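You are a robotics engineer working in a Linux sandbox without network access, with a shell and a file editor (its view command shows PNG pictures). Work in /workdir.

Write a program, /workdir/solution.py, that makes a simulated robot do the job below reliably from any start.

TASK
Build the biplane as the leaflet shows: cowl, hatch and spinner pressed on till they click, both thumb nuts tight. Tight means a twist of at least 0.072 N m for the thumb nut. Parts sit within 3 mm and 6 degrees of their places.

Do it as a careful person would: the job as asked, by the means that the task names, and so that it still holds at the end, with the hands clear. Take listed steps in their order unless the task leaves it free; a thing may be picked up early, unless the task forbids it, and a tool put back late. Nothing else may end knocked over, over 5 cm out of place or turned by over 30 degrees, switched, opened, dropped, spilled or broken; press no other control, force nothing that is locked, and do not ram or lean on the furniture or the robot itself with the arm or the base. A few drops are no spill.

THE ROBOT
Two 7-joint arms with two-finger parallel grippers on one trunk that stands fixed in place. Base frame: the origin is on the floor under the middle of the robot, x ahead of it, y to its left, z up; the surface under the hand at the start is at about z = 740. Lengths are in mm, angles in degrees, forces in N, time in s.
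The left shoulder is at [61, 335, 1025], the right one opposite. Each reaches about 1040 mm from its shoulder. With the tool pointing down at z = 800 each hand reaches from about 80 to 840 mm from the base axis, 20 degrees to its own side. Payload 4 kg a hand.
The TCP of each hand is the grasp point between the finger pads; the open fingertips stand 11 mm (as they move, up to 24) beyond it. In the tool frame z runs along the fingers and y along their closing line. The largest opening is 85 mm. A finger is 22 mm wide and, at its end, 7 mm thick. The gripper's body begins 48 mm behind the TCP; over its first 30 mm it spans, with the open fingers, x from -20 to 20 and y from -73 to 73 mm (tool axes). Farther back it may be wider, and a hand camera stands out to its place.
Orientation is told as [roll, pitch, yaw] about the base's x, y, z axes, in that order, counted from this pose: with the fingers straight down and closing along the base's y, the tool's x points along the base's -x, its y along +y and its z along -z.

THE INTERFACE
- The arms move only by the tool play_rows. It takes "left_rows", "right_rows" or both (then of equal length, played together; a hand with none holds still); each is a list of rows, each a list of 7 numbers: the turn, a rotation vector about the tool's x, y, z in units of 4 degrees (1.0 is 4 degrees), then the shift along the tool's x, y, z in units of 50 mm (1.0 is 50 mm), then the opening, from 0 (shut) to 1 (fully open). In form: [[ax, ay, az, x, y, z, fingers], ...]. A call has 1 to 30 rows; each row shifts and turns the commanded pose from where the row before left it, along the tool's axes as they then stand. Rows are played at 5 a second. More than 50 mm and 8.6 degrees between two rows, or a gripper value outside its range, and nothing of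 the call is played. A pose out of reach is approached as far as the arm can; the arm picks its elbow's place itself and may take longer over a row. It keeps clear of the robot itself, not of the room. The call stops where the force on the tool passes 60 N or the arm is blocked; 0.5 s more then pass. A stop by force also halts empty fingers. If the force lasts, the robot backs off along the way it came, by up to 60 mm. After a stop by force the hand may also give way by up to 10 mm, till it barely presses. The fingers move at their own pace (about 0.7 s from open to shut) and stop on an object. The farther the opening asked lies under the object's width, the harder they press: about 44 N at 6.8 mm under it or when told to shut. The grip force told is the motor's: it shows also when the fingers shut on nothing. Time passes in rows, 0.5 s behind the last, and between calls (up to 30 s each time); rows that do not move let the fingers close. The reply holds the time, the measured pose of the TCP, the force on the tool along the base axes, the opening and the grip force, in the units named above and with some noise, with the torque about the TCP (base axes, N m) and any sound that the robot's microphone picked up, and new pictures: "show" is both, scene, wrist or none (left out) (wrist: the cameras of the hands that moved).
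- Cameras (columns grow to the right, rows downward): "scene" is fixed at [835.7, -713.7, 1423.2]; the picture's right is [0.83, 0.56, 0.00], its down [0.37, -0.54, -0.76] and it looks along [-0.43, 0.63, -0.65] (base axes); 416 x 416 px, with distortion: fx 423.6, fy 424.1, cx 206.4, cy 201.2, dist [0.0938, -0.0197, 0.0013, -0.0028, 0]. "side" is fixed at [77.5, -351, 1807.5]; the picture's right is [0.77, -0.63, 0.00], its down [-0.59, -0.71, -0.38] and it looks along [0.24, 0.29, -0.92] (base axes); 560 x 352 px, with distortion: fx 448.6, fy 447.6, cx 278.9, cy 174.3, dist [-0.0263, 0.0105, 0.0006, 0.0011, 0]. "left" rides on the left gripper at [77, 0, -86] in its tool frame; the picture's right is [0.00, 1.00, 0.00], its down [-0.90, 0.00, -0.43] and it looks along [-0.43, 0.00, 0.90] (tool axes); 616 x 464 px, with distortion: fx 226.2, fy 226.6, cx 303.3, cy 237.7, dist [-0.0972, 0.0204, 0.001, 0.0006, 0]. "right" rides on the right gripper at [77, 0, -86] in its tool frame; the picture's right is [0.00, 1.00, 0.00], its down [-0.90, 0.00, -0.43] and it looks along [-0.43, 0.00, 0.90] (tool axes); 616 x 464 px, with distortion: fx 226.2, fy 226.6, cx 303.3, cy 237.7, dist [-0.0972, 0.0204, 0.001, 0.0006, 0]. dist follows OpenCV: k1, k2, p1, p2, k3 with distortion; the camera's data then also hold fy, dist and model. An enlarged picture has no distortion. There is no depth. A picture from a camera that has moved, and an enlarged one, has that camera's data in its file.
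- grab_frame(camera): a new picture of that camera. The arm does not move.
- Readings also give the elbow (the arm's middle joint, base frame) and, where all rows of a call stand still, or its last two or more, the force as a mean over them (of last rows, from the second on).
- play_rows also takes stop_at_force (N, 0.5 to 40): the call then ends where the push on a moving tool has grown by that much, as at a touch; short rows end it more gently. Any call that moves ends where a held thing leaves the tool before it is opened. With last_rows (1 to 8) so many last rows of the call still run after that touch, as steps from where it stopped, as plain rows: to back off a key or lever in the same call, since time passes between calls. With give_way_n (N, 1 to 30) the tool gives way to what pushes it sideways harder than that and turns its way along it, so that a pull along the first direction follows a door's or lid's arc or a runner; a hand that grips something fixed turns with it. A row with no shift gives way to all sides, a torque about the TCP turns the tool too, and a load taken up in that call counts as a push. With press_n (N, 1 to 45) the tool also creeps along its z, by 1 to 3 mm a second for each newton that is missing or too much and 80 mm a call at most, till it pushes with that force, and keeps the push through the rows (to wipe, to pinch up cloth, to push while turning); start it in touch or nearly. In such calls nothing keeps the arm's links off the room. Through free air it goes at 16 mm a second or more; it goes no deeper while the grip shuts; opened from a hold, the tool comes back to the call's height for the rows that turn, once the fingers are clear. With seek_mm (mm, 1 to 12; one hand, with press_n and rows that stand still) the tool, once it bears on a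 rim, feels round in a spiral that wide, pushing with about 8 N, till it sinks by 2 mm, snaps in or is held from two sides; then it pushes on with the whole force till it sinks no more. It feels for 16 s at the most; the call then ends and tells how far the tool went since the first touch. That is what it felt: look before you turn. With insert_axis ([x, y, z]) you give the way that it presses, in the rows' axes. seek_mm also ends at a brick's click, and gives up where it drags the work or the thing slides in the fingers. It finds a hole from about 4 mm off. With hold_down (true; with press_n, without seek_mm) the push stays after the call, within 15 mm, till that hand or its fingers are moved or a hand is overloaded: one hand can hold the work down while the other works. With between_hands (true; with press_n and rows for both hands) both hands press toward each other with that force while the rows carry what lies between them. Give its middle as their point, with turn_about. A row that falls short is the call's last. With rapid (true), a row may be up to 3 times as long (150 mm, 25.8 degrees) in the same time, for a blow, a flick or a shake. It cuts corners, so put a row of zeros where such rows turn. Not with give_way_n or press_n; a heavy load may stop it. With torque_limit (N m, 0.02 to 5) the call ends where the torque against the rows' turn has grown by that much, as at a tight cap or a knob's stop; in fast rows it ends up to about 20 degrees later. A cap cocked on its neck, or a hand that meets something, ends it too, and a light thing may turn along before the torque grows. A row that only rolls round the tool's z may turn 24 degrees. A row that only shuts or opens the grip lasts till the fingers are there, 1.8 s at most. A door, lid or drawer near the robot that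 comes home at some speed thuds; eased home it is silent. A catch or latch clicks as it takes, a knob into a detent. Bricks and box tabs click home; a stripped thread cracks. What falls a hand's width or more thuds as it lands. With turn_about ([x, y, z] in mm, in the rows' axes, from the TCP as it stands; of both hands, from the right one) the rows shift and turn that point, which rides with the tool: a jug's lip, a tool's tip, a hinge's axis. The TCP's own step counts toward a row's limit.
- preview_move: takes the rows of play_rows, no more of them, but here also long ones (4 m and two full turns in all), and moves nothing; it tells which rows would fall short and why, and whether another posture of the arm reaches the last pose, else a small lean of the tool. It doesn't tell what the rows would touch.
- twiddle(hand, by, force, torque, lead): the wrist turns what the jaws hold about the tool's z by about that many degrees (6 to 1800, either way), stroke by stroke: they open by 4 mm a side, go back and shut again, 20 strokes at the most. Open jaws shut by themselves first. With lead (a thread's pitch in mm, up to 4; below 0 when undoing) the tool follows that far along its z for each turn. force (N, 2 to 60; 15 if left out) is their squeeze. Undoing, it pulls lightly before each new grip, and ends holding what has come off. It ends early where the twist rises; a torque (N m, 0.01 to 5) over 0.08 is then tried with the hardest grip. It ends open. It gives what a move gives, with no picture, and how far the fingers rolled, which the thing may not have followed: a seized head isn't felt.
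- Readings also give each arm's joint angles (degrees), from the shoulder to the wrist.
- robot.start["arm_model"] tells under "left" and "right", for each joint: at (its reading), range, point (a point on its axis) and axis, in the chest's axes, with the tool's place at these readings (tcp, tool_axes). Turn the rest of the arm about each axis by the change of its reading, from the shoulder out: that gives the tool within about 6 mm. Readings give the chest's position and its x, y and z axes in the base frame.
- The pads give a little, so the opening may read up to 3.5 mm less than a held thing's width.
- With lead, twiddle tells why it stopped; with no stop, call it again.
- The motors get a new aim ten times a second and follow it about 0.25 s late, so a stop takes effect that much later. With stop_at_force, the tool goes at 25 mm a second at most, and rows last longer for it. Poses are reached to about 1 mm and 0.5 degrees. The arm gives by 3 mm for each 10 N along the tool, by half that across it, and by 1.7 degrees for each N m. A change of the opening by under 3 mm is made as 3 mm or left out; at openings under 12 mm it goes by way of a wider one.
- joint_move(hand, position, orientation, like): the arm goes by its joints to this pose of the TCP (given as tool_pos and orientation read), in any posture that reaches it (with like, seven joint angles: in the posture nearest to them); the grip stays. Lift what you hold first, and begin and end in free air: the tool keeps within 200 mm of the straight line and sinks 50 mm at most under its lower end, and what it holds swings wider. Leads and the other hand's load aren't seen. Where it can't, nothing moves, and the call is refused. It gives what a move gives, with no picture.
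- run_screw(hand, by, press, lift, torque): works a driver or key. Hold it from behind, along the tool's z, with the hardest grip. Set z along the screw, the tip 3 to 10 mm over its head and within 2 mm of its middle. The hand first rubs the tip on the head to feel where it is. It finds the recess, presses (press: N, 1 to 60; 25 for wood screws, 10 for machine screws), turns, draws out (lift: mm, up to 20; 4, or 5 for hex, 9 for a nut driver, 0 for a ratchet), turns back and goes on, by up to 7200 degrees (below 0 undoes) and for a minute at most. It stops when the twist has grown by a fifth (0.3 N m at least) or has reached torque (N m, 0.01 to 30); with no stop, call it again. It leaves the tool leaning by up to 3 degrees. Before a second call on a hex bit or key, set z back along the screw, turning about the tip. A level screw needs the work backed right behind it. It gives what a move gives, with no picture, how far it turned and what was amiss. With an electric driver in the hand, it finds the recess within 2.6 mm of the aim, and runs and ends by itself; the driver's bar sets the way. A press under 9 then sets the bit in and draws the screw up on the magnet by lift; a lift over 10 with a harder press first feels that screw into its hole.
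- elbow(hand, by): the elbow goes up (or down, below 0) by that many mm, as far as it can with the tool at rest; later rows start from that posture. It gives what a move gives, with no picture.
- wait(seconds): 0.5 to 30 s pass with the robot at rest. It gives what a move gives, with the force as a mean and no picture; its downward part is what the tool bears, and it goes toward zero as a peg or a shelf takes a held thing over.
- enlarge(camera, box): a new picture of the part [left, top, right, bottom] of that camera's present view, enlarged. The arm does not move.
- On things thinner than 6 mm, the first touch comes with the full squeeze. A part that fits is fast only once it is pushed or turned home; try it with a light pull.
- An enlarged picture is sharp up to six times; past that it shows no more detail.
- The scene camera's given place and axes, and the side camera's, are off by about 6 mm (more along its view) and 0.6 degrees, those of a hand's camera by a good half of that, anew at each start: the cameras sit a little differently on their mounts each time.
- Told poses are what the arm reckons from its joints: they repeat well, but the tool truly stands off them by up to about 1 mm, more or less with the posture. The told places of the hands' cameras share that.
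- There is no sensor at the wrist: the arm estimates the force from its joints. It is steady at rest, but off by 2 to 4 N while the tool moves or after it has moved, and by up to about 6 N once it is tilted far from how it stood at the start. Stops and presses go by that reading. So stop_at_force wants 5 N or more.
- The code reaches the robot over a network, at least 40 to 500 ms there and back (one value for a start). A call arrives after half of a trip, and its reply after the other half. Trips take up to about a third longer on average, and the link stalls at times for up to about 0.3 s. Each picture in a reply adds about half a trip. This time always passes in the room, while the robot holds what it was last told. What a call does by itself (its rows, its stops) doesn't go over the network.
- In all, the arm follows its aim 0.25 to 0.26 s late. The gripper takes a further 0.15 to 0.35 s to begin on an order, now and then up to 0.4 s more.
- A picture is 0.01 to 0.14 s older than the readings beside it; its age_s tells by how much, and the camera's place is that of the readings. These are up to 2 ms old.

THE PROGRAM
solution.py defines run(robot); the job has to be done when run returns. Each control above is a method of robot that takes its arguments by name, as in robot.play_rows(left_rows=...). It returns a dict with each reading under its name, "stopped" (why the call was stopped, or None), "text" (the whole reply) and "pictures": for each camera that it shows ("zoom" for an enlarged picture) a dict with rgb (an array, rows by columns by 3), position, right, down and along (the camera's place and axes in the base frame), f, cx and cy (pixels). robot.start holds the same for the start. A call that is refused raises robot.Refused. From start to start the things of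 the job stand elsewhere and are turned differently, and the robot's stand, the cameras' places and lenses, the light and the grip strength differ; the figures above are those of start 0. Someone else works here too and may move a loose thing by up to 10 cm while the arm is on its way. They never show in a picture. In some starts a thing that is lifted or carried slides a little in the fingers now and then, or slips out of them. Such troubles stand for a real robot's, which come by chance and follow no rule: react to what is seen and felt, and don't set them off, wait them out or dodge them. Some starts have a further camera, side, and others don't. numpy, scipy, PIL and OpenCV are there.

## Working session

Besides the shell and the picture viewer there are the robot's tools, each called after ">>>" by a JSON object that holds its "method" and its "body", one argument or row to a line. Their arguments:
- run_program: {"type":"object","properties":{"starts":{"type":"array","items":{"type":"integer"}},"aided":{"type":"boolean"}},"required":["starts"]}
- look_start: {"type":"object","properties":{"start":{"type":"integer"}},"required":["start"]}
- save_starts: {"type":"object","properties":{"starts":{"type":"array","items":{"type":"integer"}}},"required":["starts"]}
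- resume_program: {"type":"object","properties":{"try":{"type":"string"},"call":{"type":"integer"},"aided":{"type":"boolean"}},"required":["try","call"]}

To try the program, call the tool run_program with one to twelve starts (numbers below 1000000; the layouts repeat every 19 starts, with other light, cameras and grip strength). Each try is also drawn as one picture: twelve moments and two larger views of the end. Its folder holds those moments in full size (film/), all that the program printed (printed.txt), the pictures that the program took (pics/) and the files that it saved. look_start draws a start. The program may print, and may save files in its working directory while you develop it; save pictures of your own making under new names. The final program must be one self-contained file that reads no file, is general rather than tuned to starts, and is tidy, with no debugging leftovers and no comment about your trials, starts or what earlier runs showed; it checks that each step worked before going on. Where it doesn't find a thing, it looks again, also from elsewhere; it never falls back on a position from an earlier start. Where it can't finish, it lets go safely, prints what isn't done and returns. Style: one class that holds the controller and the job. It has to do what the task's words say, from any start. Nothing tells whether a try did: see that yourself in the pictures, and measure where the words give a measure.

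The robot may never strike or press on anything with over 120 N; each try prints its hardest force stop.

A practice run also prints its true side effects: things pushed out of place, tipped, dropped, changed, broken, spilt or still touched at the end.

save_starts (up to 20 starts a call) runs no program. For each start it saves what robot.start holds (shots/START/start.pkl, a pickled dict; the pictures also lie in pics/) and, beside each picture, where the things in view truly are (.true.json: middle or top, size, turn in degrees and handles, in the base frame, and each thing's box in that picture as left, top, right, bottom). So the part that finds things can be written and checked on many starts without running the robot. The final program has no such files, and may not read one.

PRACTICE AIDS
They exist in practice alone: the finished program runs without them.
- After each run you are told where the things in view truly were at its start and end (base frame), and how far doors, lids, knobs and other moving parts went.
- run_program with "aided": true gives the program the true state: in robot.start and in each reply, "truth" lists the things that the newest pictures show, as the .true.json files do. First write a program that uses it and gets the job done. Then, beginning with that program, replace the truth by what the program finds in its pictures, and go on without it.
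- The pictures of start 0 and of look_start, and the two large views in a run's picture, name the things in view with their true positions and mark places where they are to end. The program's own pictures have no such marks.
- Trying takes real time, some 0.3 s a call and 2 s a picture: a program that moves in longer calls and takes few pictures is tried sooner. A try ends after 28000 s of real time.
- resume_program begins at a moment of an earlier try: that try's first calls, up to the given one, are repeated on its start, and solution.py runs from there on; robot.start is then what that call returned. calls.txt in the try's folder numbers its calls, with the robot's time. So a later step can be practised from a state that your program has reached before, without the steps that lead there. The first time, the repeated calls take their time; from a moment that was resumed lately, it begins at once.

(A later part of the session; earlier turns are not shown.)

```bash
cd /workdir && cat src/e_handle.py | head -290
```

```text
    # ---------------------------------------------------------------------------- taking a part

    def corners(self, name, pose):
        return apply(pose, PARTS[name].shape.corners)

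    def room(self, name, tool, width, margin):
        """By how much the fingers can open round a part of this width; 0 if the hand does not fit."""
        things = self.scene(name) + [(GROUND, self.board)]
        if name == "spinner":
            things.append((PROPELLER_DISC, self.plane @ PARTS["propeller"].seat))

        def fits(opening):
            return clearance(apply(tool, hand_points(min(round(opening), FULL_OPENING))), things, 3) >= margin

        return next((gap for gap in (16, 10, 6) if fits(width + gap)), 0) if fits(width) else 0

    def plans(self, name, lying, seat=None, beside=None):
        """The ways to take a part as it lies and to bring it to its seat, best first, one from each side.
        Either may be None: that end is then in the air, where there may be another hand's grip beside it."""
        part, grips = PARTS[name], grips_of(name)
        tools, costs = np.array([grip.tool for grip in grips]), np.array([grip.cost for grip in grips])
        facing = (part.holds[0].pose @ DOWN)[:3, 0]     # the side on which the hand's camera had best be
        if is_nut(name) and lying is not None:          # so that the other camera sees it between the fingers
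            facing = (0, HANDS[self.nearer_hands(lying[:3, 3])[0]], 0)
        options = []
        for pose, target in product(*([None] if each is None else [each @ turn for turn in part.alike]
                                      for each in (lying, seat))):
            cost = costs.copy()
            for end, most in ((pose, 62), (target, 1 if is_nut(name) else 31 if part.click else 62)):
                if end is not None:
                    lean = angle_between((end @ tools)[:, :3, 2], DOWNWARD)
                    cost += np.where(lean < most, 0.4 * lean, np.inf)
            if target is not None:
                cost += 10 * (1 - (target @ tools)[:, :3, 0] @ seat[:3, :3] @ facing)
            if beside is not None:
                cost += 0.5 * angle_between(tools[:, :3, 2], beside.tool[:3, 2])
            options += [(cost[i], grips[i], pose, target) for i in np.flatnonzero(cost < np.inf)]
        options.sort(key=lambda option: option[0])
        rooms, offered = {}, []

        def room(end, grip, margin):
            if end is None:
                return 16
            key = ((end @ grip.tool).round(1) + 0).tobytes(), margin
            if key not in rooms:
                rooms[key] = self.room(name, end @ grip.tool, grip.width, margin)
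            return rooms[key]

        for margin, least in ((2.0, 10), (0.9, 6)):
            for _, grip, pose, target in options:
                turns = np.concatenate([(end @ grip.tool)[:3, :3] for end in (pose, target) if end is not None])
                if any(np.abs(turns - each).max() < 0.1 for each in offered):
                    continue
                gap = room(target, grip, 0.9) and room(pose, grip, margin)
                if gap >= least and (beside is None or hands_apart(grip, beside)):
                    offered.append(turns)
                    yield Plan(grip, pose, target, gap)

    def choose(self, name, plans, hands=None):
        """The first plan that an arm can follow, with that hand and its route; None if there is none."""
        hands = hands or self.nearer_hands(self.poses[name][:3, 3], name)
        while batch := list(islice(plans, 8)):
            for hand, plan in product(hands, batch):
                self.park(self.other(hand))
                grasp = plan.pose @ plan.grip.tool
                later = None if plan.target is None else plan.target @ plan.grip.tool
                legs = self.route(hand, grasp @ frame(z=-45), [grasp], later)
                if legs:
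                    return hand, plan, legs
        return None

    def close_on(self, hand, name, pose, grip):
        """Goes in from just behind a part and grips it."""
        grasp = pose @ grip.tool
        self.move(hand, grasp @ frame(z=-35))
        if not self.move(hand, grasp, 4, stop_at_force=8):
            for each in [each for each in self.poses if each not in self.mounted and PARTS[each].stand is None]:
                self.lose(each)
            raise RuntimeError(f"the fingers met something on their way to the {name}")
        self.set_fingers(hand, 0)
        self.require(max(1.5, grip.width - 4) < self.width(hand) < grip.width + 4, f"the fingers missed the {name}")
        x, _, z = (inv(self.tool(hand)) @ grasp)[:3, 3]
        self.held[hand] = Load(name, frame(x, 0, z) @ inv(grip.tool), self.width(hand))

    def grasp(self, hand, name, plan, legs):
        """Grips a part by a plan, after a last look at it from close by."""
        self.opening[hand] = min(plan.grip.width + plan.gap, FULL_OPENING)
        self.require(self.follow(hand, legs), "the arm did not get to the part")
        self.rest(hand)
        view, middle = self.look(hand, self.corners(name, plan.pose)), frame(*middle_at(name, plan.pose))
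        fit = self.fit([view], name, plan.pose, (2.5, 2.5, 0.3, 0.2, 0.2, 3), middle)
        if fit.score < 0.75:
            leaning = self.fit([view], name, plan.pose, (2.5, 2.5, 0.8, 4, 4, 4), middle)
            fit = leaning if leaning.score > fit.score + 0.12 else fit
        self.lose(name)
        self.require(fit.score >= GOOD_FIT, f"the {name} is not where it was")
        self.close_on(hand, name, fit.pose, plan.grip)
        del self.lost[name]

    def way_out(self, hand):
        """The shift that takes a gripped part off its peg or seat, or from under what hangs over it."""
        name, held, width = self.held[hand]
        part, pose = PARTS[name], self.aim[hand] @ held
        places = [self.plane @ part.seat] + ([self.board @ part.stand] if part.way == AFT else [])
        if any(norm((pose - place)[:3, 3]) < part.depth + 3 for place in places):
            return self.plane[:3, :3] @ part.way * -max(18, part.depth + 4)
        points = np.r_[apply(pose, surface_points(part.shape)), apply(self.aim[hand], hand_points(round(width)))]
        others = np.concatenate([apply(place, surface_points(body)) for body, place in self.scene()])

        def covered(shift):
            return any(hidden(others, (0, 0, -1e6), [(part.shape, shifted(pose, shift + play))]).any()
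                       for play in ring((0, 0, 0), 2, count=6))

        def free(shift):
            return min(clearance(points + shift * (share, share, 1), self.scene(), 10) for share in (0.3, 0.6, 1))

        for distance in (15, 30, 45, 70) if covered(np.zeros(3)) else ():
            shifts = [shift for shift in ring((0, 0, 3), distance, count=12) if not covered(shift) and free(shift) > 0]
            if shifts:
                return max(shifts, key=free)
        return np.zeros(3)

    def pick(self, hand, name, plan, legs):
        self.grasp(hand, name, plan, legs)
        start, shift = self.aim[hand], self.way_out(hand)
        for goal in (raised(start, shift[2]), shifted(start, shift), raised(shifted(start, shift), 24)):
            if not np.allclose(goal, self.aim[hand]):
                self.move(hand, goal, 3.5)

    # ------------------------------------------------------------------ bettering how a part lies

    def finished_plane(self):
        """The (shape, pose) of the parts as they will sit on the plane."""
        return [(part.shape, self.plane @ part.seat) for part in PARTS.values()]

    def free_spots(self, hand):
        """Three places on the mat, handy for this hand, with much room round them now and later."""
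        things, home = self.scene() + self.finished_plane(), (430, HANDS[hand] * 150, self.board[2, 3])
        spots = [apply(self.board, (x, y, 0)) for x in range(-100, 161, 20) for y in range(-340, 341, 20)]
        spots.sort(key=lambda spot: 0.1 * norm(spot - home)
                   - clearance([spot + (0, 0, z) for z in (5, 30, 116)], things, 80))
        chosen = []
        for spot in spots:
            if len(chosen) < 3 and all(norm(spot - each) > 70 for each in chosen):
                chosen.append(spot)
        return chosen

    def resting_places(self, hand):
        """The poses in which a hand's load can be laid down, best first.  A wing goes back on its rests."""
        name, held, width = self.held[hand]
        part, places = PARTS[name], []
        if name.endswith(("wing", "tailplane")) and angle_between(inv(held)[2, :3], DOWNWARD) < 50:
            places.append((-1, self.board @ part.stand))
        for (rank, spot), (cost, pose) in product(enumerate(self.free_spots(hand)), ways_down(name, held, width)):
            places += [(cost + 8 * rank + abs(spin) / 30, frame(*spot, heading(self.aim[hand] @ DOWN) + spin) @ pose)
                       for spin in range(-150, 181, 30)]
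        for cost, place in sorted(places, key=lambda entry: entry[0]):
            if self.room(name, place @ inv(held), width, 0) and (
                    cost < 0 or clearance(apply(place, surface_points(part.shape)), self.scene()) > 8):
                yield place

    def lay_down(self, hand):
        """Lowers what the hand holds onto a free place, or else where it is, and lets go."""
        name, held, _ = self.held[hand]
        self.park(self.other(hand))
        for place in islice(self.resting_places(hand), 80):
            goal = place @ inv(held)
            legs = self.route(hand, raised(goal, 25), [goal])
            if legs:
                self.require(self.follow(hand, legs), "the arm did not get to a free place")
                break
        else:
            goal = raised(self.aim[hand], self.board[2, 3] - self.aim[hand][2, 3])
        self.rest(hand)
        self.push(hand, raised(goal, -4))
        self.release(hand)
        self.lose(name)
        self.withdraw(hand)

    def shift(self, name):
        """Lays a part down in a better posture or on a better place; False if no hand can get at it."""
        def cost(plan):
            down = min(cost for cost, _ in ways_down(name, inv(plan.grip.tool), plan.grip.width))
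            lean = angle_between((plan.pose @ plan.grip.tool)[:3, 2], DOWNWARD)
            return down + plan.grip.cost / 2 + lean / 8 - plan.gap

        choice = self.choose(name, iter(sorted(self.plans(name, self.poses[name]), key=cost)))
        if choice:
            hand, plan, legs = choice
            self.pick(hand, name, plan, legs)
            self.lay_down(hand)
        return choice is not None

    def sweeps(self, name):
        """The ways to push a part into the open with the shut fingers, best first: the tool's pose behind
        it, and the push."""
        points, middle = apply(self.poses[name], surface_points(PARTS[name].shape)), middle_at(name, self.poses[name])
        things, fingers = self.scene(name) + [(GROUND, self.board)], hand_points(0)
        level, top, sweeps = self.ground(middle), points[:, 2].max(), []
        for yaw in range(0, 360, 20):
            way = frame(yaw=yaw)[:3, 0]
            if min(clearance(points + way * far, things) for far in range(8, 41, 8)) < clearance(points, things, 0) - 0.5:
                continue
            merit = clearance(points + way * 40, self.scene(name), 40) - max(beyond_mat(
                apply(inv(self.board), middle + way * 40)), -30)
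            for turn, lean in product(range(0, 360, 90), (0, 30, -30, 55)):
                tool = frame(yaw=yaw + turn, pitch=lean) @ DOWN
                cloud = apply(tool, fingers)
                tips = cloud[cloud[:, 2] < cloud[:, 2].min() + 3]
                for height in np.arange(level + 1, max(top - 2, level + 1.1), 4):
                    place = np.r_[middle[:2] - tips.mean(axis=0)[:2], height - tips[:, 2].min()]
                    low = (cloud + place)[cloud[:, 2] + place[2] < top + 2]
                    place -= way * ((low @ way).max() - (points @ way).min() + 3)
                    if all(clearance(cloud + place + way * far, things, 3) > 1.5 for far in range(0, 46, 9)):
                        sweeps.append((merit - abs(lean) / 3 - (height - level), shifted(tool, place), way * 45))
                        break
        return [sweep[1:] for sweep in sorted(sweeps, key=lambda sweep: -sweep[0])]

    def nudge(self, name):
        """Pushes a part that no grip fits round into the open; False if that cannot be done either."""
        for hand, (start, push) in product(self.nearer_hands(self.poses[name][:3, 3]), self.sweeps(name)[:40]):
            self.park(self.other(hand))
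            self.opening[hand] = 0.0
            if self.travel(hand, start @ frame(z=-35), [start, shifted(start, push)]):
                self.poses[name] = shifted(self.poses[name], push)
                self.lose(name)
                if self.move(hand, start, 4, stop_at_force=8):
                    self.move(hand, shifted(start, push), 3, stop_at_force=8)
                self.withdraw(hand)
                return True
        return False

    def meetings(self, giver, plan):
        """The poses in the air in which a hand can hold out its load for the other to take it by a plan."""
        name, held, _ = self.held[giver]
        first, last = inv(held), plan.grip.tool
        turn = np.eye(4)
        turn[:3, :3] = Rotation.align_vectors([(0, -HANDS[giver], 0), DOWNWARD], [
            (first - last)[:3, 2], (first + last)[:3, 2] - first[:3, 0] / 20], [100, 1])[0].as_matrix()
        for pitch, y in product((0, 40, -40, 90, -90), (-170, 170, 0)):
            place = frame(440, self.board[1, 3] + y, self.board[2, 3] + max(225, 120 + size_of(name) / 2), pitch=pitch)
            pose = place @ turn @ frame(*-middle_of(name))
            points = [apply(pose @ tool, hand_points(FULL_OPENING)) for tool in (first, last)]
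            if clearance(np.concatenate([*points, apply(pose, surface_points(PARTS[name].shape))]), self.scene()) > 20:
                yield pose

    def hand_over(self, giver, plan):
        """Passes a part to the other hand, which takes it by a plan's grip."""
        taker, (name, held, width) = self.other(giver), self.held[giver]
        for pose in self.meetings(giver, plan):
            grasp = pose @ plan.grip.tool
            legs = self.route(taker, grasp @ frame(z=-130), [grasp], plan.target @ plan.grip.tool)
            if legs and self.travel(giver, pose @ inv(held), [pose @ inv(held) @ frame(z=-130)]):
                break
        else:
            raise RuntimeError(f"the hands cannot meet to turn the {name} over")
        self.opening[taker] = plan.grip.width + 16
        self.require(self.follow(taker, legs + [(grasp @ frame(z=-55), None)]), "the hands did not meet")
        self.rest(taker)
        pose = self.tool(giver) @ held
        self.measure_load(giver, [self.look(hand, self.corners(name, pose)) for hand in (giver, taker)], True)
        held = self.held[giver].pose
        self.require(hands_apart(plan.grip, Grip(inv(held), width, 0), 0), f"the {name} lies askew in the fingers")
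        self.close_on(taker, name, self.tool(giver) @ held, plan.grip)
        del self.held[giver]
        self.set_fingers(giver, width + 12)
        self.withdraw(giver)
        self.move(giver, self.aim[giver] @ frame(z=-85))
        self.park(giver)

    def turn_over(self, name):
        """Takes up a flat part that lies the wrong way up with one hand, and takes it over with the other.
        Gives that hand and its plan; None if it cannot be done."""
        givers = self.nearer_hands(self.poses[name][:3, 3], name)[::-1]
        for plan in islice(self.plans(name, None, self.plane @ PARTS[name].seat), 4):
            choice = self.choose(name, self.plans(name, self.poses[name], beside=plan.grip), givers)
            if choice:
                self.pick(choice[0], name, *choice[1:])
                self.hand_over(choice[0], plan)
                return self.other(choice[0]), plan
        return None

    # --------------------------------------------------------------------------- putting a part on

    def push(self, hand, goal):
        """Creeps to goal; False if it touched something on the way."""
        distance = norm(goal[:3, 3] - self.aim[hand][:3, 3])
        return self.move(hand, goal, max(1.0, distance / 29), stop_at_force=TOUCH)
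```

```bash
cd /workdir && cat src/e_handle.py | tail -n +291; cat src/f_job.py
```

```text
    def wiggle(self, hand, way, radius):
        """Feels for the way in: with a light push, it circles and turns to and fro."""
        start, across = self.aim[hand], null_space([way])
        depth = 2.5 if way[2] < -0.5 else 1.0      # sideways the arm is stiffer, and the plane less firm
        legs = []
        for step in range(1, 25):
            angle, size = step * np.pi / 4, max(np.sin(step * np.pi / 24), 0) ** 0.7
            shift = way * min(step, depth) + across @ (np.cos(angle), np.sin(angle)) * radius * size
            rocking = from_step(np.r_[0, 0, 0, way @ start[:3, :3] * np.sin(angle * 2 / 3) * size * 1.5])
            legs.append((shifted(start, shift) @ rocking, None))
        self.follow(hand, legs)

    def press(self, hand, goal, way, limit):
        """Presses on step by step until a click is heard; gives up at the limit, in N, or past the goal."""
        idle, step = self.force(hand), 2.0 if way[2] < -0.5 else 0.7
        for _ in range(30):
            if self.clicked or (idle - self.force(hand)) @ way > limit or (self.tool(hand) - goal)[:3, 3] @ way > 4:
                break
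            self.move(hand, shifted(self.aim[hand], way * step))
        self.fast = self.clicked

    def carrier(self, name):
        """The pose of the thing that takes a part, and the part's seat in that thing's frame."""
        part = PARTS[name]
        if part.onto in PARTS:
            return self.poses[part.onto], inv(PARTS[part.onto].seat) @ part.seat
        return self.plane, part.seat

    def move_plane(self, pose):
        """Takes note of where the fuselage was seen.  In its chocks it stands level, and if it has gone
        lengthwise by more than its play, the board has slid with it."""
        if self.in_chocks(pose):
            pose = frame(*pose[:2, 3], self.board[2, 3], heading(pose))
            along = (inv(self.board) @ pose)[0, 3]
            slide = self.board[:3, 0] * (along - np.clip(along, -1.5, 1.5))
            self.board = shifted(self.board, slide)
            for name in set(self.poses) - set(self.mounted):
                self.poses[name] = shifted(self.poses[name], slide)
        for name in self.mounted:
            self.poses[name] = pose @ inv(self.plane) @ self.poses[name]
        self.plane = pose

    def in_chocks(self, pose):
        _, across, height, roll, _, yaw = to_step(inv(self.board) @ pose)
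        return abs(across) < 4.5 and height < 2 and abs(roll) < 1.5 and abs(yaw) < 2

    def watch(self, hand, name, pose, seat=None):
        """Brings this free hand's camera to where it sees a part from the side, clear of the other hand,
        which may be about to take it from this pose to a seat; False if it cannot."""
        other = self.other(hand)
        body = hand_shape(round(self.width(other)), None)
        busy = [(body, self.tool(other)), (PARTS[name].shape, pose)]
        if seat is not None:
            busy.append((body, seat @ inv(pose) @ self.tool(other)))
        options = []
        for swing, tilt in product((0, 25, -25), (22, 8)):
            yaw = heading(self.plane) + HANDS[hand] * (swing - 90)
            tool = self.viewpoint(hand, middle_at(name, pose), 310, yaw, tilt, 38)
            view = self.planned_view(hand, tool)
            seen, _ = self.edge_points(view, PARTS[name].shape, pose, self.in_the_way(view, name), 1)
            if clearance(apply(tool, hand_points(FULL_OPENING)), busy + self.scene()) >= 20:
                options.append((len(seen) * (1 - abs(swing) / 200) * (1 + tilt / 60), tool))
        self.opening[hand] = FULL_OPENING
        options.sort(key=lambda option: -option[0])
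        return any(self.travel(hand, tool) for _, tool in options)

    def look_at_seat(self, hand, name, pose):
        """A picture of a part and of the edges that lie nearest to its seat, both lengthwise and across."""
        onto, (stood, offset) = PARTS[name].onto, self.carrier(name)
        view = self.planned_view(hand, self.tool(hand))
        points, directions = self.edge_points(view, shape_of(onto), stood, self.in_the_way(view, onto), 1)
        order = np.argsort(norm(points - middle_at(name, offset), axis=1))
        marks = [points[order[np.abs(directions[order, axis]) > 0.8][:80]] for axis in (0, 1)]
        return self.look(hand, np.r_[self.corners(name, pose), apply(stood, np.concatenate(marks))], 6)

    def sight(self, hand, name, pose, watched):
        """Pictures of a part at or near its seat, and that seat, all as this hand's arm reckons places."""
        onto, (stood, offset) = PARTS[name].onto, self.carrier(name)
        views = [self.look_at_seat(each, name, pose) for each in (hand, self.other(hand))[:1 + watched]]
        for play in (1.5, 6):
            fits = [self.fit([view], onto, stood, (play, play, height, 0.3, 0.3, play / 3), stood @ offset)
                    for view, height in zip(views, (0.4, 0.8))]
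            seen = [fit for fit in fits if fit.score >= GOOD_FIT + 0.05 and fit.doubt < 1]
            if seen:
                break
        self.require(seen, f"the {onto} is not to be seen in its place")
        stood = min(seen, key=lambda fit: max(fit.doubt, 0.6)).pose
        if len(seen) == 2 and max(fit.doubt for fit in seen) < 0.6:
            views[1] = views[1]._replace(camera=stood @ inv(fits[1].pose) @ views[1].camera)
        if onto in PARTS:
            self.move_plane(shifted(self.plane, ((stood - self.poses[onto]) @ offset)[:3, 3] * (1, 1, 0)))
            self.poses[onto] = stood
        else:
            self.move_plane(stood)
        return views, levelled(stood @ offset) if is_nut(name) else stood @ offset

    def measure_load(self, hand, views, unsure=False):
        """Finds how the part really lies in the fingers, where it may have slid or turned."""
        load, tool = self.held[hand], views[0].tool
        pads = tool @ frame(z=fingertip(load.width) - 6)
        swivel = 0.05 if is_nut(load.name) else 1      # a nut's lean is not to be seen in the dark
        rocking = 5 if unsure or load.width > 40 else 0.6      # what is held by its thin edges can also rock
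        skew = 4 if unsure else 0.8

        def fit(guess, spread):
            return self.fit(views, load.name, guess, np.repeat((1, swivel), 3) * spread, pads)

        best = first = fit(tool @ load.pose, (2, 0.4, 2, 0.4, 3, 0.4))
        for turn in (0, -14, 14, -30, 30) if first.score < 0.78 else ():
            rough = fit(pads @ frame(pitch=turn * swivel) @ inv(pads) @ tool @ load.pose, (5, 0.5, 5, rocking, 7, skew))
            fine = fit(rough.pose, (1, 0.3, 1, rocking / 4, 1.5, skew / 3))
            if fine.score > first.score + 0.05 and fine.support > best.support:
                best = fine
        change = to_step(inv(pads) @ best.pose @ inv(tool @ load.pose) @ pads)
        slid = norm(change[:3]) > 3 or norm(change[3:]) > 4
        self.held[hand] = load._replace(pose=inv(tool) @ best.pose)
        self.require(best.score >= GOOD_FIT + (0.12 if slid else -0.05), f"the {load.name} is unclear in the fingers")

    def carrier_gave_way(self, hand, name):
        """Whether a part has tipped the plane instead of going into its slot."""
        onto, (stood, offset) = PARTS[name].onto, self.carrier(name)
        views = [self.look_at_seat(hand, name, stood @ offset)]
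        fit = self.fit(views, onto, stood, (0.6, 1.5, 0.5, 2.5, 0.3, 0.5), self.plane)
        return fit.score < GOOD_FIT or ((stood - fit.pose) @ offset)[2, 3] > 2.5

    def feed(self, hand, goal):
        """Puts the part in from just before its seat; False if it did not go in."""
        name = self.held[hand].name
        part = PARTS[name]
        way = self.plane[:3, :3] @ part.way

        def push_on():
            self.push(hand, shifted(goal, way * part.beyond))
            return (goal - self.tool(hand))[:3, 3] @ way

        for distance in (5, 2):
            self.rest(hand)
            self.move(hand, shifted(goal, -way * (part.depth + distance)), 2)
        self.rest(hand)
        self.clicked = False
        left = push_on()
        if left > part.short:
            self.wiggle(hand, way, 1.6 if left > part.depth - 3 else 1.3 if part.click else 0.6)
            left = push_on()
        if part.click and (left < part.short or self.clicked):
            self.press(hand, goal, way, part.click)
            left = min(left, (goal - self.tool(hand))[:3, 3] @ way)
        self.move(hand, shifted(goal, -way * left), 5)
        return self.fast or left < part.short and not (part.beyond < 0 and self.carrier_gave_way(hand, name))

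    def insert(self, hand, plan):
        """Lines the part up by both cameras and puts it in, anew if it does not go."""
        name = self.held[hand].name
        part = PARTS[name]
        way = self.plane[:3, :3] @ part.way
        turn = inv(self.plane @ part.seat) @ plan.target
        lookout = shifted(plan.target @ inv(self.held[hand].pose),
                          self.plane[:3, :3] @ part.aside - way * (part.depth + 12))
        self.require(self.travel(hand, lookout), "the arm did not get to the plane")
        watched = self.watch(self.other(hand), name, lookout @ self.held[hand].pose, plan.target)
        for _ in range(3):
            self.rest(hand)
            views, seat = self.sight(hand, name, self.tool(hand) @ self.held[hand].pose, watched)
            self.measure_load(hand, views)
            goal = seat @ turn @ inv(self.held[hand].pose)
            self.require(self.room(name, goal, self.held[hand].width, -1), f"the {name} lies askew in the fingers")
            hover = shifted(goal, -way * (part.depth + 8))
            above = raised(hover, max(0, lookout[2, 3] - hover[2, 3]))
            self.require(self.follow(hand, [(above, None), (hover, None)]), "the arm did not get to the seat")
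            if self.feed(hand, goal):
                return watched
            self.move(hand, hover, 3)
            self.follow(hand, [(above, None), (lookout, None)])
        raise RuntimeError(f"the {name} does not go home")

    def release(self, hand):
        load = self.held.pop(hand)
        self.poses[load.name] = self.tool(hand) @ load.pose
        self.set_fingers(hand, load.width + np.clip(self.room(load.name, self.tool(hand), load.width, 0.5), 6, 10))

    def withdraw(self, hand):
        self.move(hand, self.aim[hand] @ frame(z=-45), 8)

    def hold_wing(self, hand, name, reach):
        """Grips a mounted wing across its chord, that far out, with the hand leaning away from the plane."""
        side, chord = HANDS[hand], PARTS[name].holds[0].width
        self.opening[hand] = chord + 18
        for lean in (45, 52, 38):
            tool = self.poses[name] @ frame(5, side * reach, 2, -90 * side, -lean) @ DOWN
            tool = tool @ frame(z=9 - fingertip(chord))
            if self.room(name, tool, chord, 2) and self.travel(hand, tool @ frame(z=-45), [tool]):
                self.require(self.move(hand, tool, 4, stop_at_force=8), f"the fingers met the {name}")
                self.set_fingers(hand, 0)
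                self.require(abs(self.width(hand) - chord) < 4, f"the fingers missed the {name}")
                return
        raise RuntimeError(f"the {hand} hand cannot get at the {name}")

    def let_go_of_wing(self, hand):
        self.set_fingers(hand, self.width(hand) + 18)
        self.withdraw(hand)

    def raise_wing(self, hand):
        """Lifts a lower wing out of its droop for a moment, so that its strut's tab finds its slot."""
        self.park(self.other(hand))
        self.hold_wing(hand, hand + " wing", 112)
        start, root = self.aim[hand], self.poses[hand + " wing"] @ frame(y=-7 * HANDS[hand], z=4)
        for roll in (2.6, 0.5):
            self.move(hand, root @ frame(roll=HANDS[hand] * roll) @ inv(root) @ start, 0.6)
        self.let_go_of_wing(hand)

    def press_home(self, name):
        """Presses with the shut fingers on a part that sits on the plane but has not clicked."""
        part = PARTS[name]
        way = self.plane[:3, :3] @ part.way
        button = np.array(part.way) * (part.shape.corners @ part.way).min() + ((-11, 0, -8) if part.way == AFT else 0)
        for hand, yaw in product(self.nearer_hands(self.plane[:3, 3]), (0, 180)):
            goal = self.plane @ part.seat @ frame(*button, yaw) @ DOWN @ frame(z=-fingertip(0))
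            self.park(self.other(hand))
            self.opening[hand] = 0.0
            if self.travel(hand, shifted(goal, -way * 15), [goal]):
                self.rest(hand)
                self.push(hand, goal)
                self.press(hand, goal, way, part.click if part.way == AFT else 45)
                self.move(hand, shifted(goal, -way * 15), 3)
                return hand
        raise RuntimeError(f"no hand can press on the {name}")

    def screw_down(self, hand):
        """Runs a nut down its stud, till the wrist has felt the full twist twice in a row.  The other hand
        keeps the plane from turning along."""
        helper, start = self.other(hand), self.aim[hand]
        load = self.held[hand]
        self.hold_wing(helper, "upper wing", 136)
        del self.held[hand]
        self.poses[load.name] = start @ load.pose
        stood, offset = self.carrier(load.name)
        thread = np.clip((self.poses[load.name] - stood @ offset)[2, 3] + 0.5, 0, THREAD)
        turned, stops = 0.0, 0
        for _ in range(14):
            self.note(self.robot.twiddle(hand=hand, by=90 if stops else 450, force=15, torque=TIGHT, lead=PITCH))
            self.aim[hand], self.opening[hand] = self.tool(hand), load.width + 9
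            turned += float(self.reading.get("fingers rolled") or 0)
            sunk = min(turned / 360 * PITCH, thread)
            self.poses[load.name] = raised(start @ load.pose, -sunk)
            stopped = self.reading["stopped"] or ""
            stops = stops + 1 if "torque" in stopped else 0
            if stops == 2 or "nothing" in stopped:
                break
            spin = heading(self.tool(hand) @ DOWN) - heading(start @ DOWN)
            self.move(hand, start @ frame(z=sunk, yaw=-spin), 2)
        self.fast = stops == 2
        self.let_go_of_wing(helper)
        self.require(self.fast, f"the {load.name} does not get tight")

    # ------------------------------------------------------------------------------------ the job

    def find_plane(self):
        """Looks where the plane stands after a mishap."""
        views = list(islice(self.look_round(apply(self.plane, (50, 0, 70)), 240), 2))
        best = Fit(self.plane)
        for yaw in (0, -10, 10, -20, 20) if views else ():
            self.move_plane(best.pose @ frame(yaw=yaw) if best.score < GOOD_FIT else best.pose)
            fit = Fit(self.plane)
            for spread in ((6, 6, 2, 2, 1, 4), (2, 2, 1, 1.5, 1, 1.5)):
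                fit = self.fit(views, "fuselage", fit.pose, spread)
            if fit.score > max(GOOD_FIT, best.score):
                best = fit
            if best.score > 0.75:
                break
        self.move_plane(best.pose)

    def put_plane_back(self):
        """Lifts the plane by its fuselage and stands it in its chocks again."""
        for hand, yaw in product(self.nearer_hands(self.plane[:3, 3]), (180, 0)):
            grip = frame(64, 0, 44, yaw) @ DOWN @ frame(z=-fingertip(38))
            self.park(self.other(hand))
            self.opening[hand] = 60
            if self.travel(hand, self.plane @ grip @ frame(z=-45), [self.plane @ grip, self.board @ grip]):
                self.require(self.move(hand, self.plane @ grip, 4, stop_at_force=8), "the fingers met the plane")
                self.set_fingers(hand, 0)
                self.move(hand, raised(self.aim[hand], 16), 2)
                self.move(hand, raised(self.board @ grip, 14), 2)
                self.push(hand, raised(self.board @ grip, -1))
                self.move_plane(self.tool(hand) @ inv(grip))
                self.set_fingers(hand, 60)
                self.withdraw(hand)
                return

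    def recover(self):
        self.clear_hands()
        self.find_plane()
        for _ in range(2):
            if not self.in_chocks(self.plane):
                self.put_plane_back()
                self.find_plane()

    def seen_at_seat(self, hand, name, watched):
        """Looks for a part that has been let go at its seat, and takes note of its pose there."""
        self.rest(hand)
        views, seat = self.sight(hand, name, self.poses[name], watched)
        seat = min((seat @ turn for turn in PARTS[name].alike), key=lambda pose: norm(pose - self.poses[name]))
        for spread in ((1.5, 1.5, 1.5, 2, 2, 2), (4, 4, 4, 6, 6, 6)):
            fit = self.fit(views, name, seat, spread, frame(*middle_at(name, seat)))
            if fit.score >= GOOD_FIT:
                self.poses[name] = fit.pose
                return True
        return False

    def seen_from_side(self, name, hands=HANDS):
        for hand in hands:
            self.park(self.other(hand))
            if self.watch(hand, name, self.poses[name]) and self.seen_at_seat(hand, name, False):
                return True
        return False

    def is_on(self, name, pose):
        """Whether a part with this pose sits in its place, or needs only to be pressed or screwed down."""
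        part, (stood, offset) = PARTS[name], self.carrier(name)
        shift = middle_at(name, inv(stood @ offset) @ pose) - middle_of(name)
        loose = (part.click or is_nut(name)) and not self.fast
        shift -= np.array(part.way) * np.clip(shift @ part.way, 2 - part.short if loose else 0, 0)
        return norm(shift) < 3 and turn_between(name, stood @ offset, pose) < (9 if loose else 5)

    def settle_upper_wing(self):
        """Makes sure that both struts' tabs are in the upper wing's slots."""
        for tries in range(4, -1, -1):
            error = inv(self.plane @ PARTS["upper wing"].seat) @ self.poses["upper wing"]
            gap, hand = max((apply(error, (0, 108 * side, 0))[2], each) for each, side in HANDS.items())
            if gap < 2.8:
                break
            self.require(tries and gap < 9, "a strut is not in its slot in the upper wing")
            self.raise_wing(hand)
            self.require(self.seen_from_side("upper wing", (hand, self.other(hand))), "the upper wing is not seen")

    def check_seat(self, name, hand=None, watched=False):
        """Makes sure that a part sits in its place.  What has clicked or got tight is there, even unseen."""
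        if not (hand and self.seen_at_seat(hand, name, watched) or self.seen_from_side(name) or self.fast):
            self.lose(name)
            raise RuntimeError(f"the {name} is not to be seen on the plane")
        if name == "upper wing":
            self.settle_upper_wing()
        self.require(self.fast or self.is_on(name, self.poses[name]), f"the {name} does not sit in its place")

    def take_up(self, name):
        """Gets a part into a hand so that it can be mounted, and gives that hand and its plan.  If it lies
        badly for that, it may only be laid better; then there are none."""
        lying = self.poses[name]
        choice = self.choose(name, self.plans(name, lying, self.plane @ PARTS[name].seat))
        if choice:
            self.pick(choice[0], name, *choice[1:])
            return choice[:2]
        taken = self.turn_over(name) if is_flat(name) and awkwardness(name, lying) > 45 else None
        if not (taken or self.shift(name) or self.nudge(name)):
            self.lose(name)
            raise RuntimeError(f"no hand can get at the {name}")
        return taken

    def clear_nuts(self):
        """Takes a nut from where the wings would cover it; False if there is none to take."""
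        return any(self.shift(nut) for nut in list(filter(is_nut, self.poses))
                   if clearance([self.poses[nut][:3, 3] + (0, 0, 116)], self.finished_plane(), 65) < 65)

    def attempt(self, name):
        """One go at a part, from wherever an earlier one has left it."""
        hand, watched = None, False
        if "wing" in name and self.clear_nuts():
            return
        if not self.is_on(name, self.poses[name]):
            taken = self.take_up(name)
            if not taken:
                return
            hand, watched = taken[0], self.insert(*taken)
        elif is_nut(name) and not self.fast:
            choice = self.choose(name, self.plans(name, self.poses[name], self.plane @ PARTS[name].seat))
            self.require(choice, f"no hand can get at the {name}")
            hand = choice[0]
            self.grasp(hand, name, *choice[1:])
        if hand:
            (self.screw_down if is_nut(name) else self.release)(hand)
            self.withdraw(hand)
        self.check_seat(name, hand, watched and not is_nut(name))
        if PARTS[name].click and not self.fast:
            self.press_home(name)
            self.check_seat(name)
            self.require(self.fast, f"the {name} has not clicked")
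        self.mounted.append(name)

    def clear_hands(self):
        """Lets go of what a hand still holds, and takes both hands away from the work."""
        for hand in sorted(HANDS, key=lambda each: each in self.held):
            load = self.held.get(hand)
            if load and not self.is_on(load.name, self.tool(hand) @ load.pose):
                self.lay_down(hand)
            elif load:
                self.release(hand)
                self.withdraw(hand)
            elif self.tool(hand)[2, 3] < self.safe_height(hand):
                self.set_fingers(hand, max(self.opening[hand], self.width(hand) + 6))
                self.withdraw(hand)
            self.park(hand)

    def mount(self, name):
        self.clicked = self.fast = troubled = False
        for _ in range(14):
            try:
                if troubled:
                    self.recover()
                troubled = False
                if not (self.search(name) or self.search(name)):
                    print(f"The {name} is not to be found.")
                    return False
                self.attempt(name)
            except (RuntimeError, self.robot.Refused) as trouble:
                print(f"{name}: {trouble}")
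                troubled = True
            if name in self.mounted:
                return True
        return False

    def finish(self):
        for _ in range(3):
            try:
                return self.clear_hands()
            except (RuntimeError, self.robot.Refused) as trouble:
                print(f"clearing the hands: {trouble}")

    def build(self):
        if self.find_board() and all(self.calibrate(hand) for hand in HANDS):
            for name in PARTS:
                if not self.mount(name):
                    break
            self.finish()
        else:
            print("The board is not to be made out.")
        left = [name for name in PARTS if name not in self.mounted]
        print("Not done: " + ", ".join(left) if left else "The biplane is built.")


def run(robot):
    BiplaneBuilder(robot).build()
```

```bash
cd /workdir && cat src/c_vision.py
```

```text
    # ------------------------------------------------------------------------------- seeing

    @staticmethod
    def camera_pose(picture):
        left, _, right = np.linalg.svd(np.c_[picture["right"], picture["down"], picture["along"]])
        pose = frame(*picture["position"])
        pose[:3, :3] = left @ right
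        return pose

    def view(self, hand, picture):
        lens = (picture["f"], picture.get("fy", picture["f"]), picture["cx"], picture["cy"],
                np.array(picture.get("dist", np.zeros(5)), float))
        rgb = cv2.GaussianBlur(picture["rgb"].astype(np.float32), (0, 0), 0.7)
        camera = self.camera_pose(picture)
        hands = [(hand_shape(round(self.width(each))), self.tool(each)) for each in HANDS]
        hands += [(PARTS[name].shape, self.tool(each) @ pose) for each, (name, pose, _) in self.held.items()]
        return View(hand, rgb, camera, lens, camera @ inv(self.told_mount[hand]), self.width(hand), hands)

    def planned_view(self, hand, tool):
        """What a picture from this pose of the tool would be like, but for what it shows."""
        return self.view(hand, self.wide[hand])._replace(camera=tool @ self.told_mount[hand], tool=tool)

    def eye(self, view):
        return view.camera @ self.mount_error[view.hand]

    def project(self, view, points):
        fx, fy, cx, cy, (k1, k2, p1, p2, k3) = view.lens
        local = apply(inv(self.eye(view)), points)
        x, y = (local[..., i] / np.maximum(local[..., 2], 1) for i in (0, 1))
        r2 = np.minimum(x * x + y * y, 4)
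        gain = 1 + r2 * (k1 + r2 * (k2 + r2 * k3))
        return np.stack([fx * (x * gain + 2 * p1 * x * y + p2 * (r2 + 2 * x * x)) + cx,
                         fy * (y * gain + 2 * p2 * x * y + p1 * (r2 + 2 * y * y)) + cy], axis=-1)

    def look(self, hand, points=None, margin=10.0):
        """A picture from a hand's camera, enlarged to hold these points with a margin round them."""
        if points is not None:
            planned = self.planned_view(hand, self.tool(hand))
            around = np.asarray(points)[:, None] + box(*(-margin, margin) * 3)
            size = np.array(planned.rgb.shape[1::-1])
            pixels = np.clip(self.project(planned, around.reshape(-1, 3)), 0, size)
            per_mm = planned.lens[0] / norm(points - planned.camera[:3, 3], axis=1).min()
            share = max((np.ptp(pixels, axis=0) / size).max(), 1 / 6, per_mm / 3.5)     # the models are no finer
            if share < 0.8:
                corner = (pixels.min(axis=0) + pixels.max(axis=0) - size * share) / 2
                corner = np.clip(corner, 0, size * (1 - share))
                limits = [int(v) for v in np.r_[corner, corner + size * share]]
                return self.view(hand, self.robot.enlarge(camera=hand, box=limits)["pictures"]["zoom"])
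        return self.view(hand, self.robot.grab_frame(camera=hand)["pictures"][hand])

    def viewpoint(self, hand, target, distance, yaw, tilt=0.0, inward=8.0):
        """The tool's pose from which its camera sees target, inward degrees off the fingers' direction."""
        pose = frame(yaw=yaw, pitch=-tilt) @ DOWN
        sight = apply(frame(pitch=-inward), (0, 0, distance))
        pose[:3, 3] = target - apply(pose, self.told_mount[hand][:3, 3] + sight)
        return pose

    def scene(self, without=None):
        """The (shape, pose) of everything that is known to stand on the table, but for one part."""
        things = [(FUSELAGE, self.plane), (STANDS, self.board), (EASEL, self.board)]
        return things + [(PARTS[name].shape, pose) for name, pose in self.poses.items() if name != without]

    def in_the_way(self, view, what):
        """What may hide a part or the fuselage in a picture."""
        return [thing for thing in self.scene() + view.hands if thing[0] is not shape_of(what)]

    def edge_points(self, view, body, pose, others, spacing):
        """Points on the edges of a shape that the picture should show, and the edges' directions."""
        edges = [body.edges]
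        for cloud in body.rounds:
            pixels = self.project(view, apply(pose, cloud)).astype(np.float32)
            edges.append(line(cloud[cv2.convexHull(pixels, returnPoints=False)[:, 0]], True))
        edges = np.concatenate(edges)
        ends = self.project(view, apply(pose, edges))
        lengths = np.minimum(norm(ends[:, 1] - ends[:, 0], axis=1), 900)
        reach = np.cumsum(lengths)
        along = np.arange(spacing / 2, reach[-1], spacing)
        which = np.searchsorted(reach, along)
        directions = edges[which, 1] - edges[which, 0]
        points = edges[which, 1] - directions * ((reach[which] - along) / lengths[which])[:, None]
        world, eye = apply(pose, points), self.eye(view)
        pixels = self.project(view, world)
        keep = ((pixels > 4) & (pixels < np.array(view.rgb.shape[1::-1]) - 5)).all(axis=1)
        keep &= (world - eye[:3, 3]) @ eye[:3, 2] > 20
        keep[keep] = ~hidden(world[keep], eye[:3, 3], [(body, pose)] + others)
        return points[keep], (directions / norm(directions, axis=1)[:, None])[keep]

    def edge_profiles(self, view, points, directions, pose, pivot, reach):
        """Across each edge point: the picture's contrast at every half pixel up to reach, and how many
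        pixels the point moves that way for each of the six steps of the pose about the pivot."""
        world = apply(pose, points)
        pixels = self.project(view, world)
        slopes = np.stack([self.project(view, world + 0.01 * axis) - pixels for axis in np.eye(3)], axis=2) / 0.01
        along = np.einsum("nij,nj->ni", slopes, directions @ pose[:3, :3].T)
        along /= norm(along, axis=1)[:, None] + 1e-9
        across = along[:, ::-1] * (1, -1)
        per_mm = np.einsum("ni,nij->nj", across, slopes)
        per_radian = np.cross(world - pivot[:3, 3], per_mm)
        jacobian = np.c_[per_mm @ pivot[:3, :3], np.radians(per_radian @ pivot[:3, :3])]
        offsets = np.arange(-2 * reach - 2, 2 * reach + 3) / 2
        colours = 0
        for aside in (-1.5, 0, 1.5):
            grid = ((pixels + aside * along)[:, None] + across[:, None] * offsets[:, None]).astype(np.float32)
            colours += cv2.remap(view.rgb, grid, None, cv2.INTER_CUBIC, borderMode=cv2.BORDER_REPLICATE) / 3
        colours = 255 * (np.maximum(colours, 0) / 255) ** 0.7
        return norm(colours[:, 4:] - colours[:, :-4], axis=2), jacobian

    @staticmethod
    def best_step(contrast, jacobian, spread):
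        """The step, likely within spread, that lays most edge points on contrast."""
        random = np.random.default_rng(0)
        contrast = np.sqrt(np.minimum(contrast, 50))
        middle, width = contrast.shape[1] // 2, norm(jacobian * spread, axis=1).mean()
        steps = np.r_[np.zeros((1, 6)), random.normal(size=(1500, 6)) * spread]
        for share in (0.3, 0.2, 0.13, 0.08, 0.05, 0.03):
            smooth = gaussian_filter1d(contrast, np.clip(share * width, 1, 6), axis=1)
            columns = np.clip(np.rint(2 * steps @ jacobian.T).astype(int) + middle, 0, 2 * middle)
            merit = smooth[np.arange(len(smooth)), columns].mean(axis=1)
            merit -= 0.03 * ((steps / spread) ** 2).sum(axis=1)
            best = steps[np.argsort(-merit)[:24]]
            steps = np.r_[best, np.repeat(best, 25, axis=0) + random.normal(size=(600, 6)) * spread * share]
        return best[0]

    @staticmethod
    def nearest_edges(contrast):
        """For each profile the place of the contrast peak near its middle, in pixels, and its height."""
        reach = contrast.shape[1] // 2
        peaks = (contrast[:, 1:-1] >= contrast[:, 2:]) & (contrast[:, 1:-1] > contrast[:, :-2])
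        merit = np.sqrt(contrast[:, 1:-1]) * peaks * np.exp(-(np.arange(1 - reach, reach) / reach) ** 2)
        column = merit.argmax(axis=1) + 1
        a, b, c = (contrast[np.arange(len(column)), column + i] for i in (-1, 0, 1))
        offset = column - reach + np.clip((a - c) / 2 / np.minimum(a - 2 * b + c, -1e-6), -0.5, 0.5)
        return offset / 2, b * peaks.any(axis=1)

    def fit(self, views, what, guess, spread, pivot=None):
        """The pose of a part or of the "fuselage".  spread says how far off the guess may be:
        in mm along and degrees about the axes of the pivot, which is the guess itself if None."""
        body = shape_of(what)
        pivot = guess if pivot is None else pivot
        spread = np.array(spread, float)
        others = [self.in_the_way(view, what) for view in views]
        step, pose = np.zeros(6), guess

        def sample(spacing):
            found = [(view, *self.edge_points(view, body, pose, things, spacing))
                     for view, things in zip(views, others)]
            return [entry for entry in found if len(entry[1])]

        def measure(samples, reach):
            centre = pivot @ frame(*step[:3])
            results = [self.edge_profiles(*entry, pose, centre, reach) for entry in samples]
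            return [np.concatenate(column) for column in zip(*results)]

        for stage, reach in enumerate((None, 4, 3, 2, 2, 2)):
            if stage in (0, 1, 3):
                samples = sample(4 if stage else 8)
                if sum(len(entry[1]) for entry in samples) < 15:
                    return Fit(guess)
            if reach is None:
                reach = int(np.clip(3 * norm(measure(samples, 1)[1] * spread, axis=1).max(), 6, 80))
                step = self.best_step(*measure(samples, reach), spread)
            else:
                contrast, jacobian = measure(samples, reach)
                offset, height = self.nearest_edges(contrast)
                weight = np.clip((height - 4) / 25, 0, 1) / (1 + (3 * offset / reach) ** 2) ** 2
                per_mm = norm(jacobian[:, :3], axis=1)      # neighbouring points share the model's errors
                weight *= np.minimum(0.4 / per_mm, 1) / (0.1 + (0.15 * per_mm) ** 2)
                information = jacobian.T @ (jacobian * weight[:, None]) + np.diag(spread ** -2.0)
                step = step + np.linalg.solve(information, jacobian.T @ (weight * offset) - step / spread ** 2)
            pose = pivot @ from_step(step) @ inv(pivot) @ guess
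        shown = (np.abs(offset) < 1.2) & (height > 7)
        return Fit(pose, shown.mean(), np.sum(2 * shown - 1), np.sqrt(np.diag(inv(information))[:2].max()))

    def silhouettes(self, view, things, margin):
        """A mask of the pixels that the (shape, pose) things cover, with a margin in mm."""
        mask, eye = np.zeros(view.rgb.shape[:2], np.uint8), self.eye(view)
        for cloud in [apply(pose, cloud) for body, pose in things for cloud in body.bodies]:
            depth = (cloud - eye[:3, 3]) @ eye[:3, 2]
            if depth.min() > 5:
                hull = cv2.convexHull(self.project(view, cloud).astype(np.int32))
                cv2.fillConvexPoly(mask, hull, 1)
                cv2.polylines(mask, [hull], True, 1, int(2 + 2 * margin * view.lens[0] / depth.mean()))
        return mask

    def plan_view(self, view, pose, xs, ys):
        """The picture as it falls on the x-y plane of a pose, and where it shows that plane."""
        grid = np.stack([*np.meshgrid(xs, ys, indexing="ij"), np.zeros((len(xs), len(ys)))], axis=-1)
        world, eye = apply(pose, grid), self.eye(view)
        pixels = self.project(view, world).astype(np.float32)
        seen = ((pixels > 1) & (pixels < np.array(view.rgb.shape[1::-1]) - 2)).all(axis=-1)
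        seen &= (world - eye[:3, 3]) @ eye[:3, 2] > 0.5 * norm(world - eye[:3, 3], axis=-1)
        seen &= cv2.remap(self.silhouettes(view, view.hands, 4), pixels, None, cv2.INTER_NEAREST) == 0
        return cv2.remap(view.rgb, pixels, None, cv2.INTER_LINEAR), seen

    # ------------------------------------------------------------- finding the board and cameras

    def match_board(self, views, height):
        """The board's rough pose, from the pattern of its yellow wings, and how well that matches."""
        cell, span = 5.0, np.arange(-500, 500.1, 5.0)
        xs, ys = np.arange(-200, 1300, cell), np.arange(-1000, 1000, cell)
        votes = np.zeros((len(xs), len(ys)), np.float32)
        for view in views:
            rgb, seen = self.plan_view(view, frame(z=height + 18), xs, ys)
            red, green, blue = np.moveaxis(rgb + 6, -1, 0)
            votes += seen * np.where((green > 1.9 * blue) & (red > green) & (red < 1.7 * green), 1, -1)
        wings = [apply(part.stand, part.shape.corners)[:, :2] for name, part in PARTS.items()
                 if "wing" in name or name == "tailplane"]

        def match(yaw):
            pattern = np.zeros((len(span), len(span)), np.uint8)
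            for corners in wings:
                cells = (corners @ frame(yaw=yaw)[:2, :2].T - span[0]) / cell
                cv2.fillConvexPoly(pattern, cv2.convexHull(np.rint(cells[:, ::-1]).astype(np.int32)), 1)
            border = cv2.dilate(pattern, np.ones((7, 7), np.uint8)) - pattern
            merit = cv2.matchTemplate(np.sign(votes), pattern - border.astype(np.float32), cv2.TM_CCORR)
            i, j = np.unravel_index(merit.argmax(), merit.shape)
            return merit[i, j] / (pattern + border).sum(), yaw, xs[i] - span[0], ys[j] - span[0]

        rough = max(match(yaw) for yaw in range(-180, 180, 4))[1]
        merit, yaw, x, y = max(match(yaw) for yaw in rough + np.arange(-3, 3.1, 0.5))
        return frame(x, y, height, yaw), merit

    def find_board(self):
        height = MAT_HEIGHT
        views = [self.view(hand, self.wide[hand]) for hand in HANDS]
        for x in (None, 520, 380, 650):
            if x is not None:
                for hand, side in HANDS.items():
                    self.travel(hand, frame(x, side * 220, height + 380) @ DOWN)
                views = [self.look(hand) for hand in HANDS]
            self.board, merit = self.match_board(views, height)
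            self.plane = self.board
            if merit > 0.45:
                self.poses = {name: self.board @ part.stand for name, part in PARTS.items()
                              if part.stand is not None}
                return True
        return False

    def calibrate(self, hand):
        """Finds how the camera really sits on the hand, and the board's pose, from several views of
        the fuselage."""
        side = HANDS[hand]
        self.park(self.other(hand))
        sightings = []
        for yaw, tilt in ((30, 0), (120, 0), (210, 0), (120, 28), (30, 28), (90, -12), (180, 20)):
            if len(sightings) == 5:
                break
            target = apply(self.board, (30, 0, 70))
            yaw = self.bearing(hand, self.board) + side * (yaw + 20)
            if not self.travel(hand, self.viewpoint(hand, target, 260, yaw, tilt)):
                continue
            self.wait()
            view = self.look(hand, apply(self.board, box(-66, 150, -30, 30, 60, 112)), 5)
            fit = self.fit([view], "fuselage", self.board, (5, 5, 5, 0.6, 0.6, 1.2))
            if fit.score > 0.6:
                sightings.append((view.camera, inv(self.eye(view)) @ fit.pose))
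                self.solve_mount(hand, sightings)
        return len(sightings) >= 3

    def solve_mount(self, hand, sightings):
        def level(x):
            return frame(*x[6:])

        def misfit(x):
            errors = [to_step(inv(level(x)) @ camera @ from_step(x[:6]) @ seen) / (0.3, 0.3, 0.3, 0.1, 0.1, 0.1)
                      for camera, seen in sightings]
            return np.r_[np.ravel(errors), x[:6] / (4, 4, 4, 0.5, 0.5, 0.5), (x[8] - MAT_HEIGHT) / 0.4]

        start = np.r_[to_step(self.mount_error[hand]), self.board[:3, 3], heading(self.board)]
        solution = least_squares(misfit, start, loss="soft_l1", f_scale=2).x
        self.mount_error[hand] = from_step(solution[:6])
        change = level(solution) @ inv(self.board)
        self.poses = {name: change @ pose for name, pose in self.poses.items()}
        self.board = self.plane = level(solution)
```

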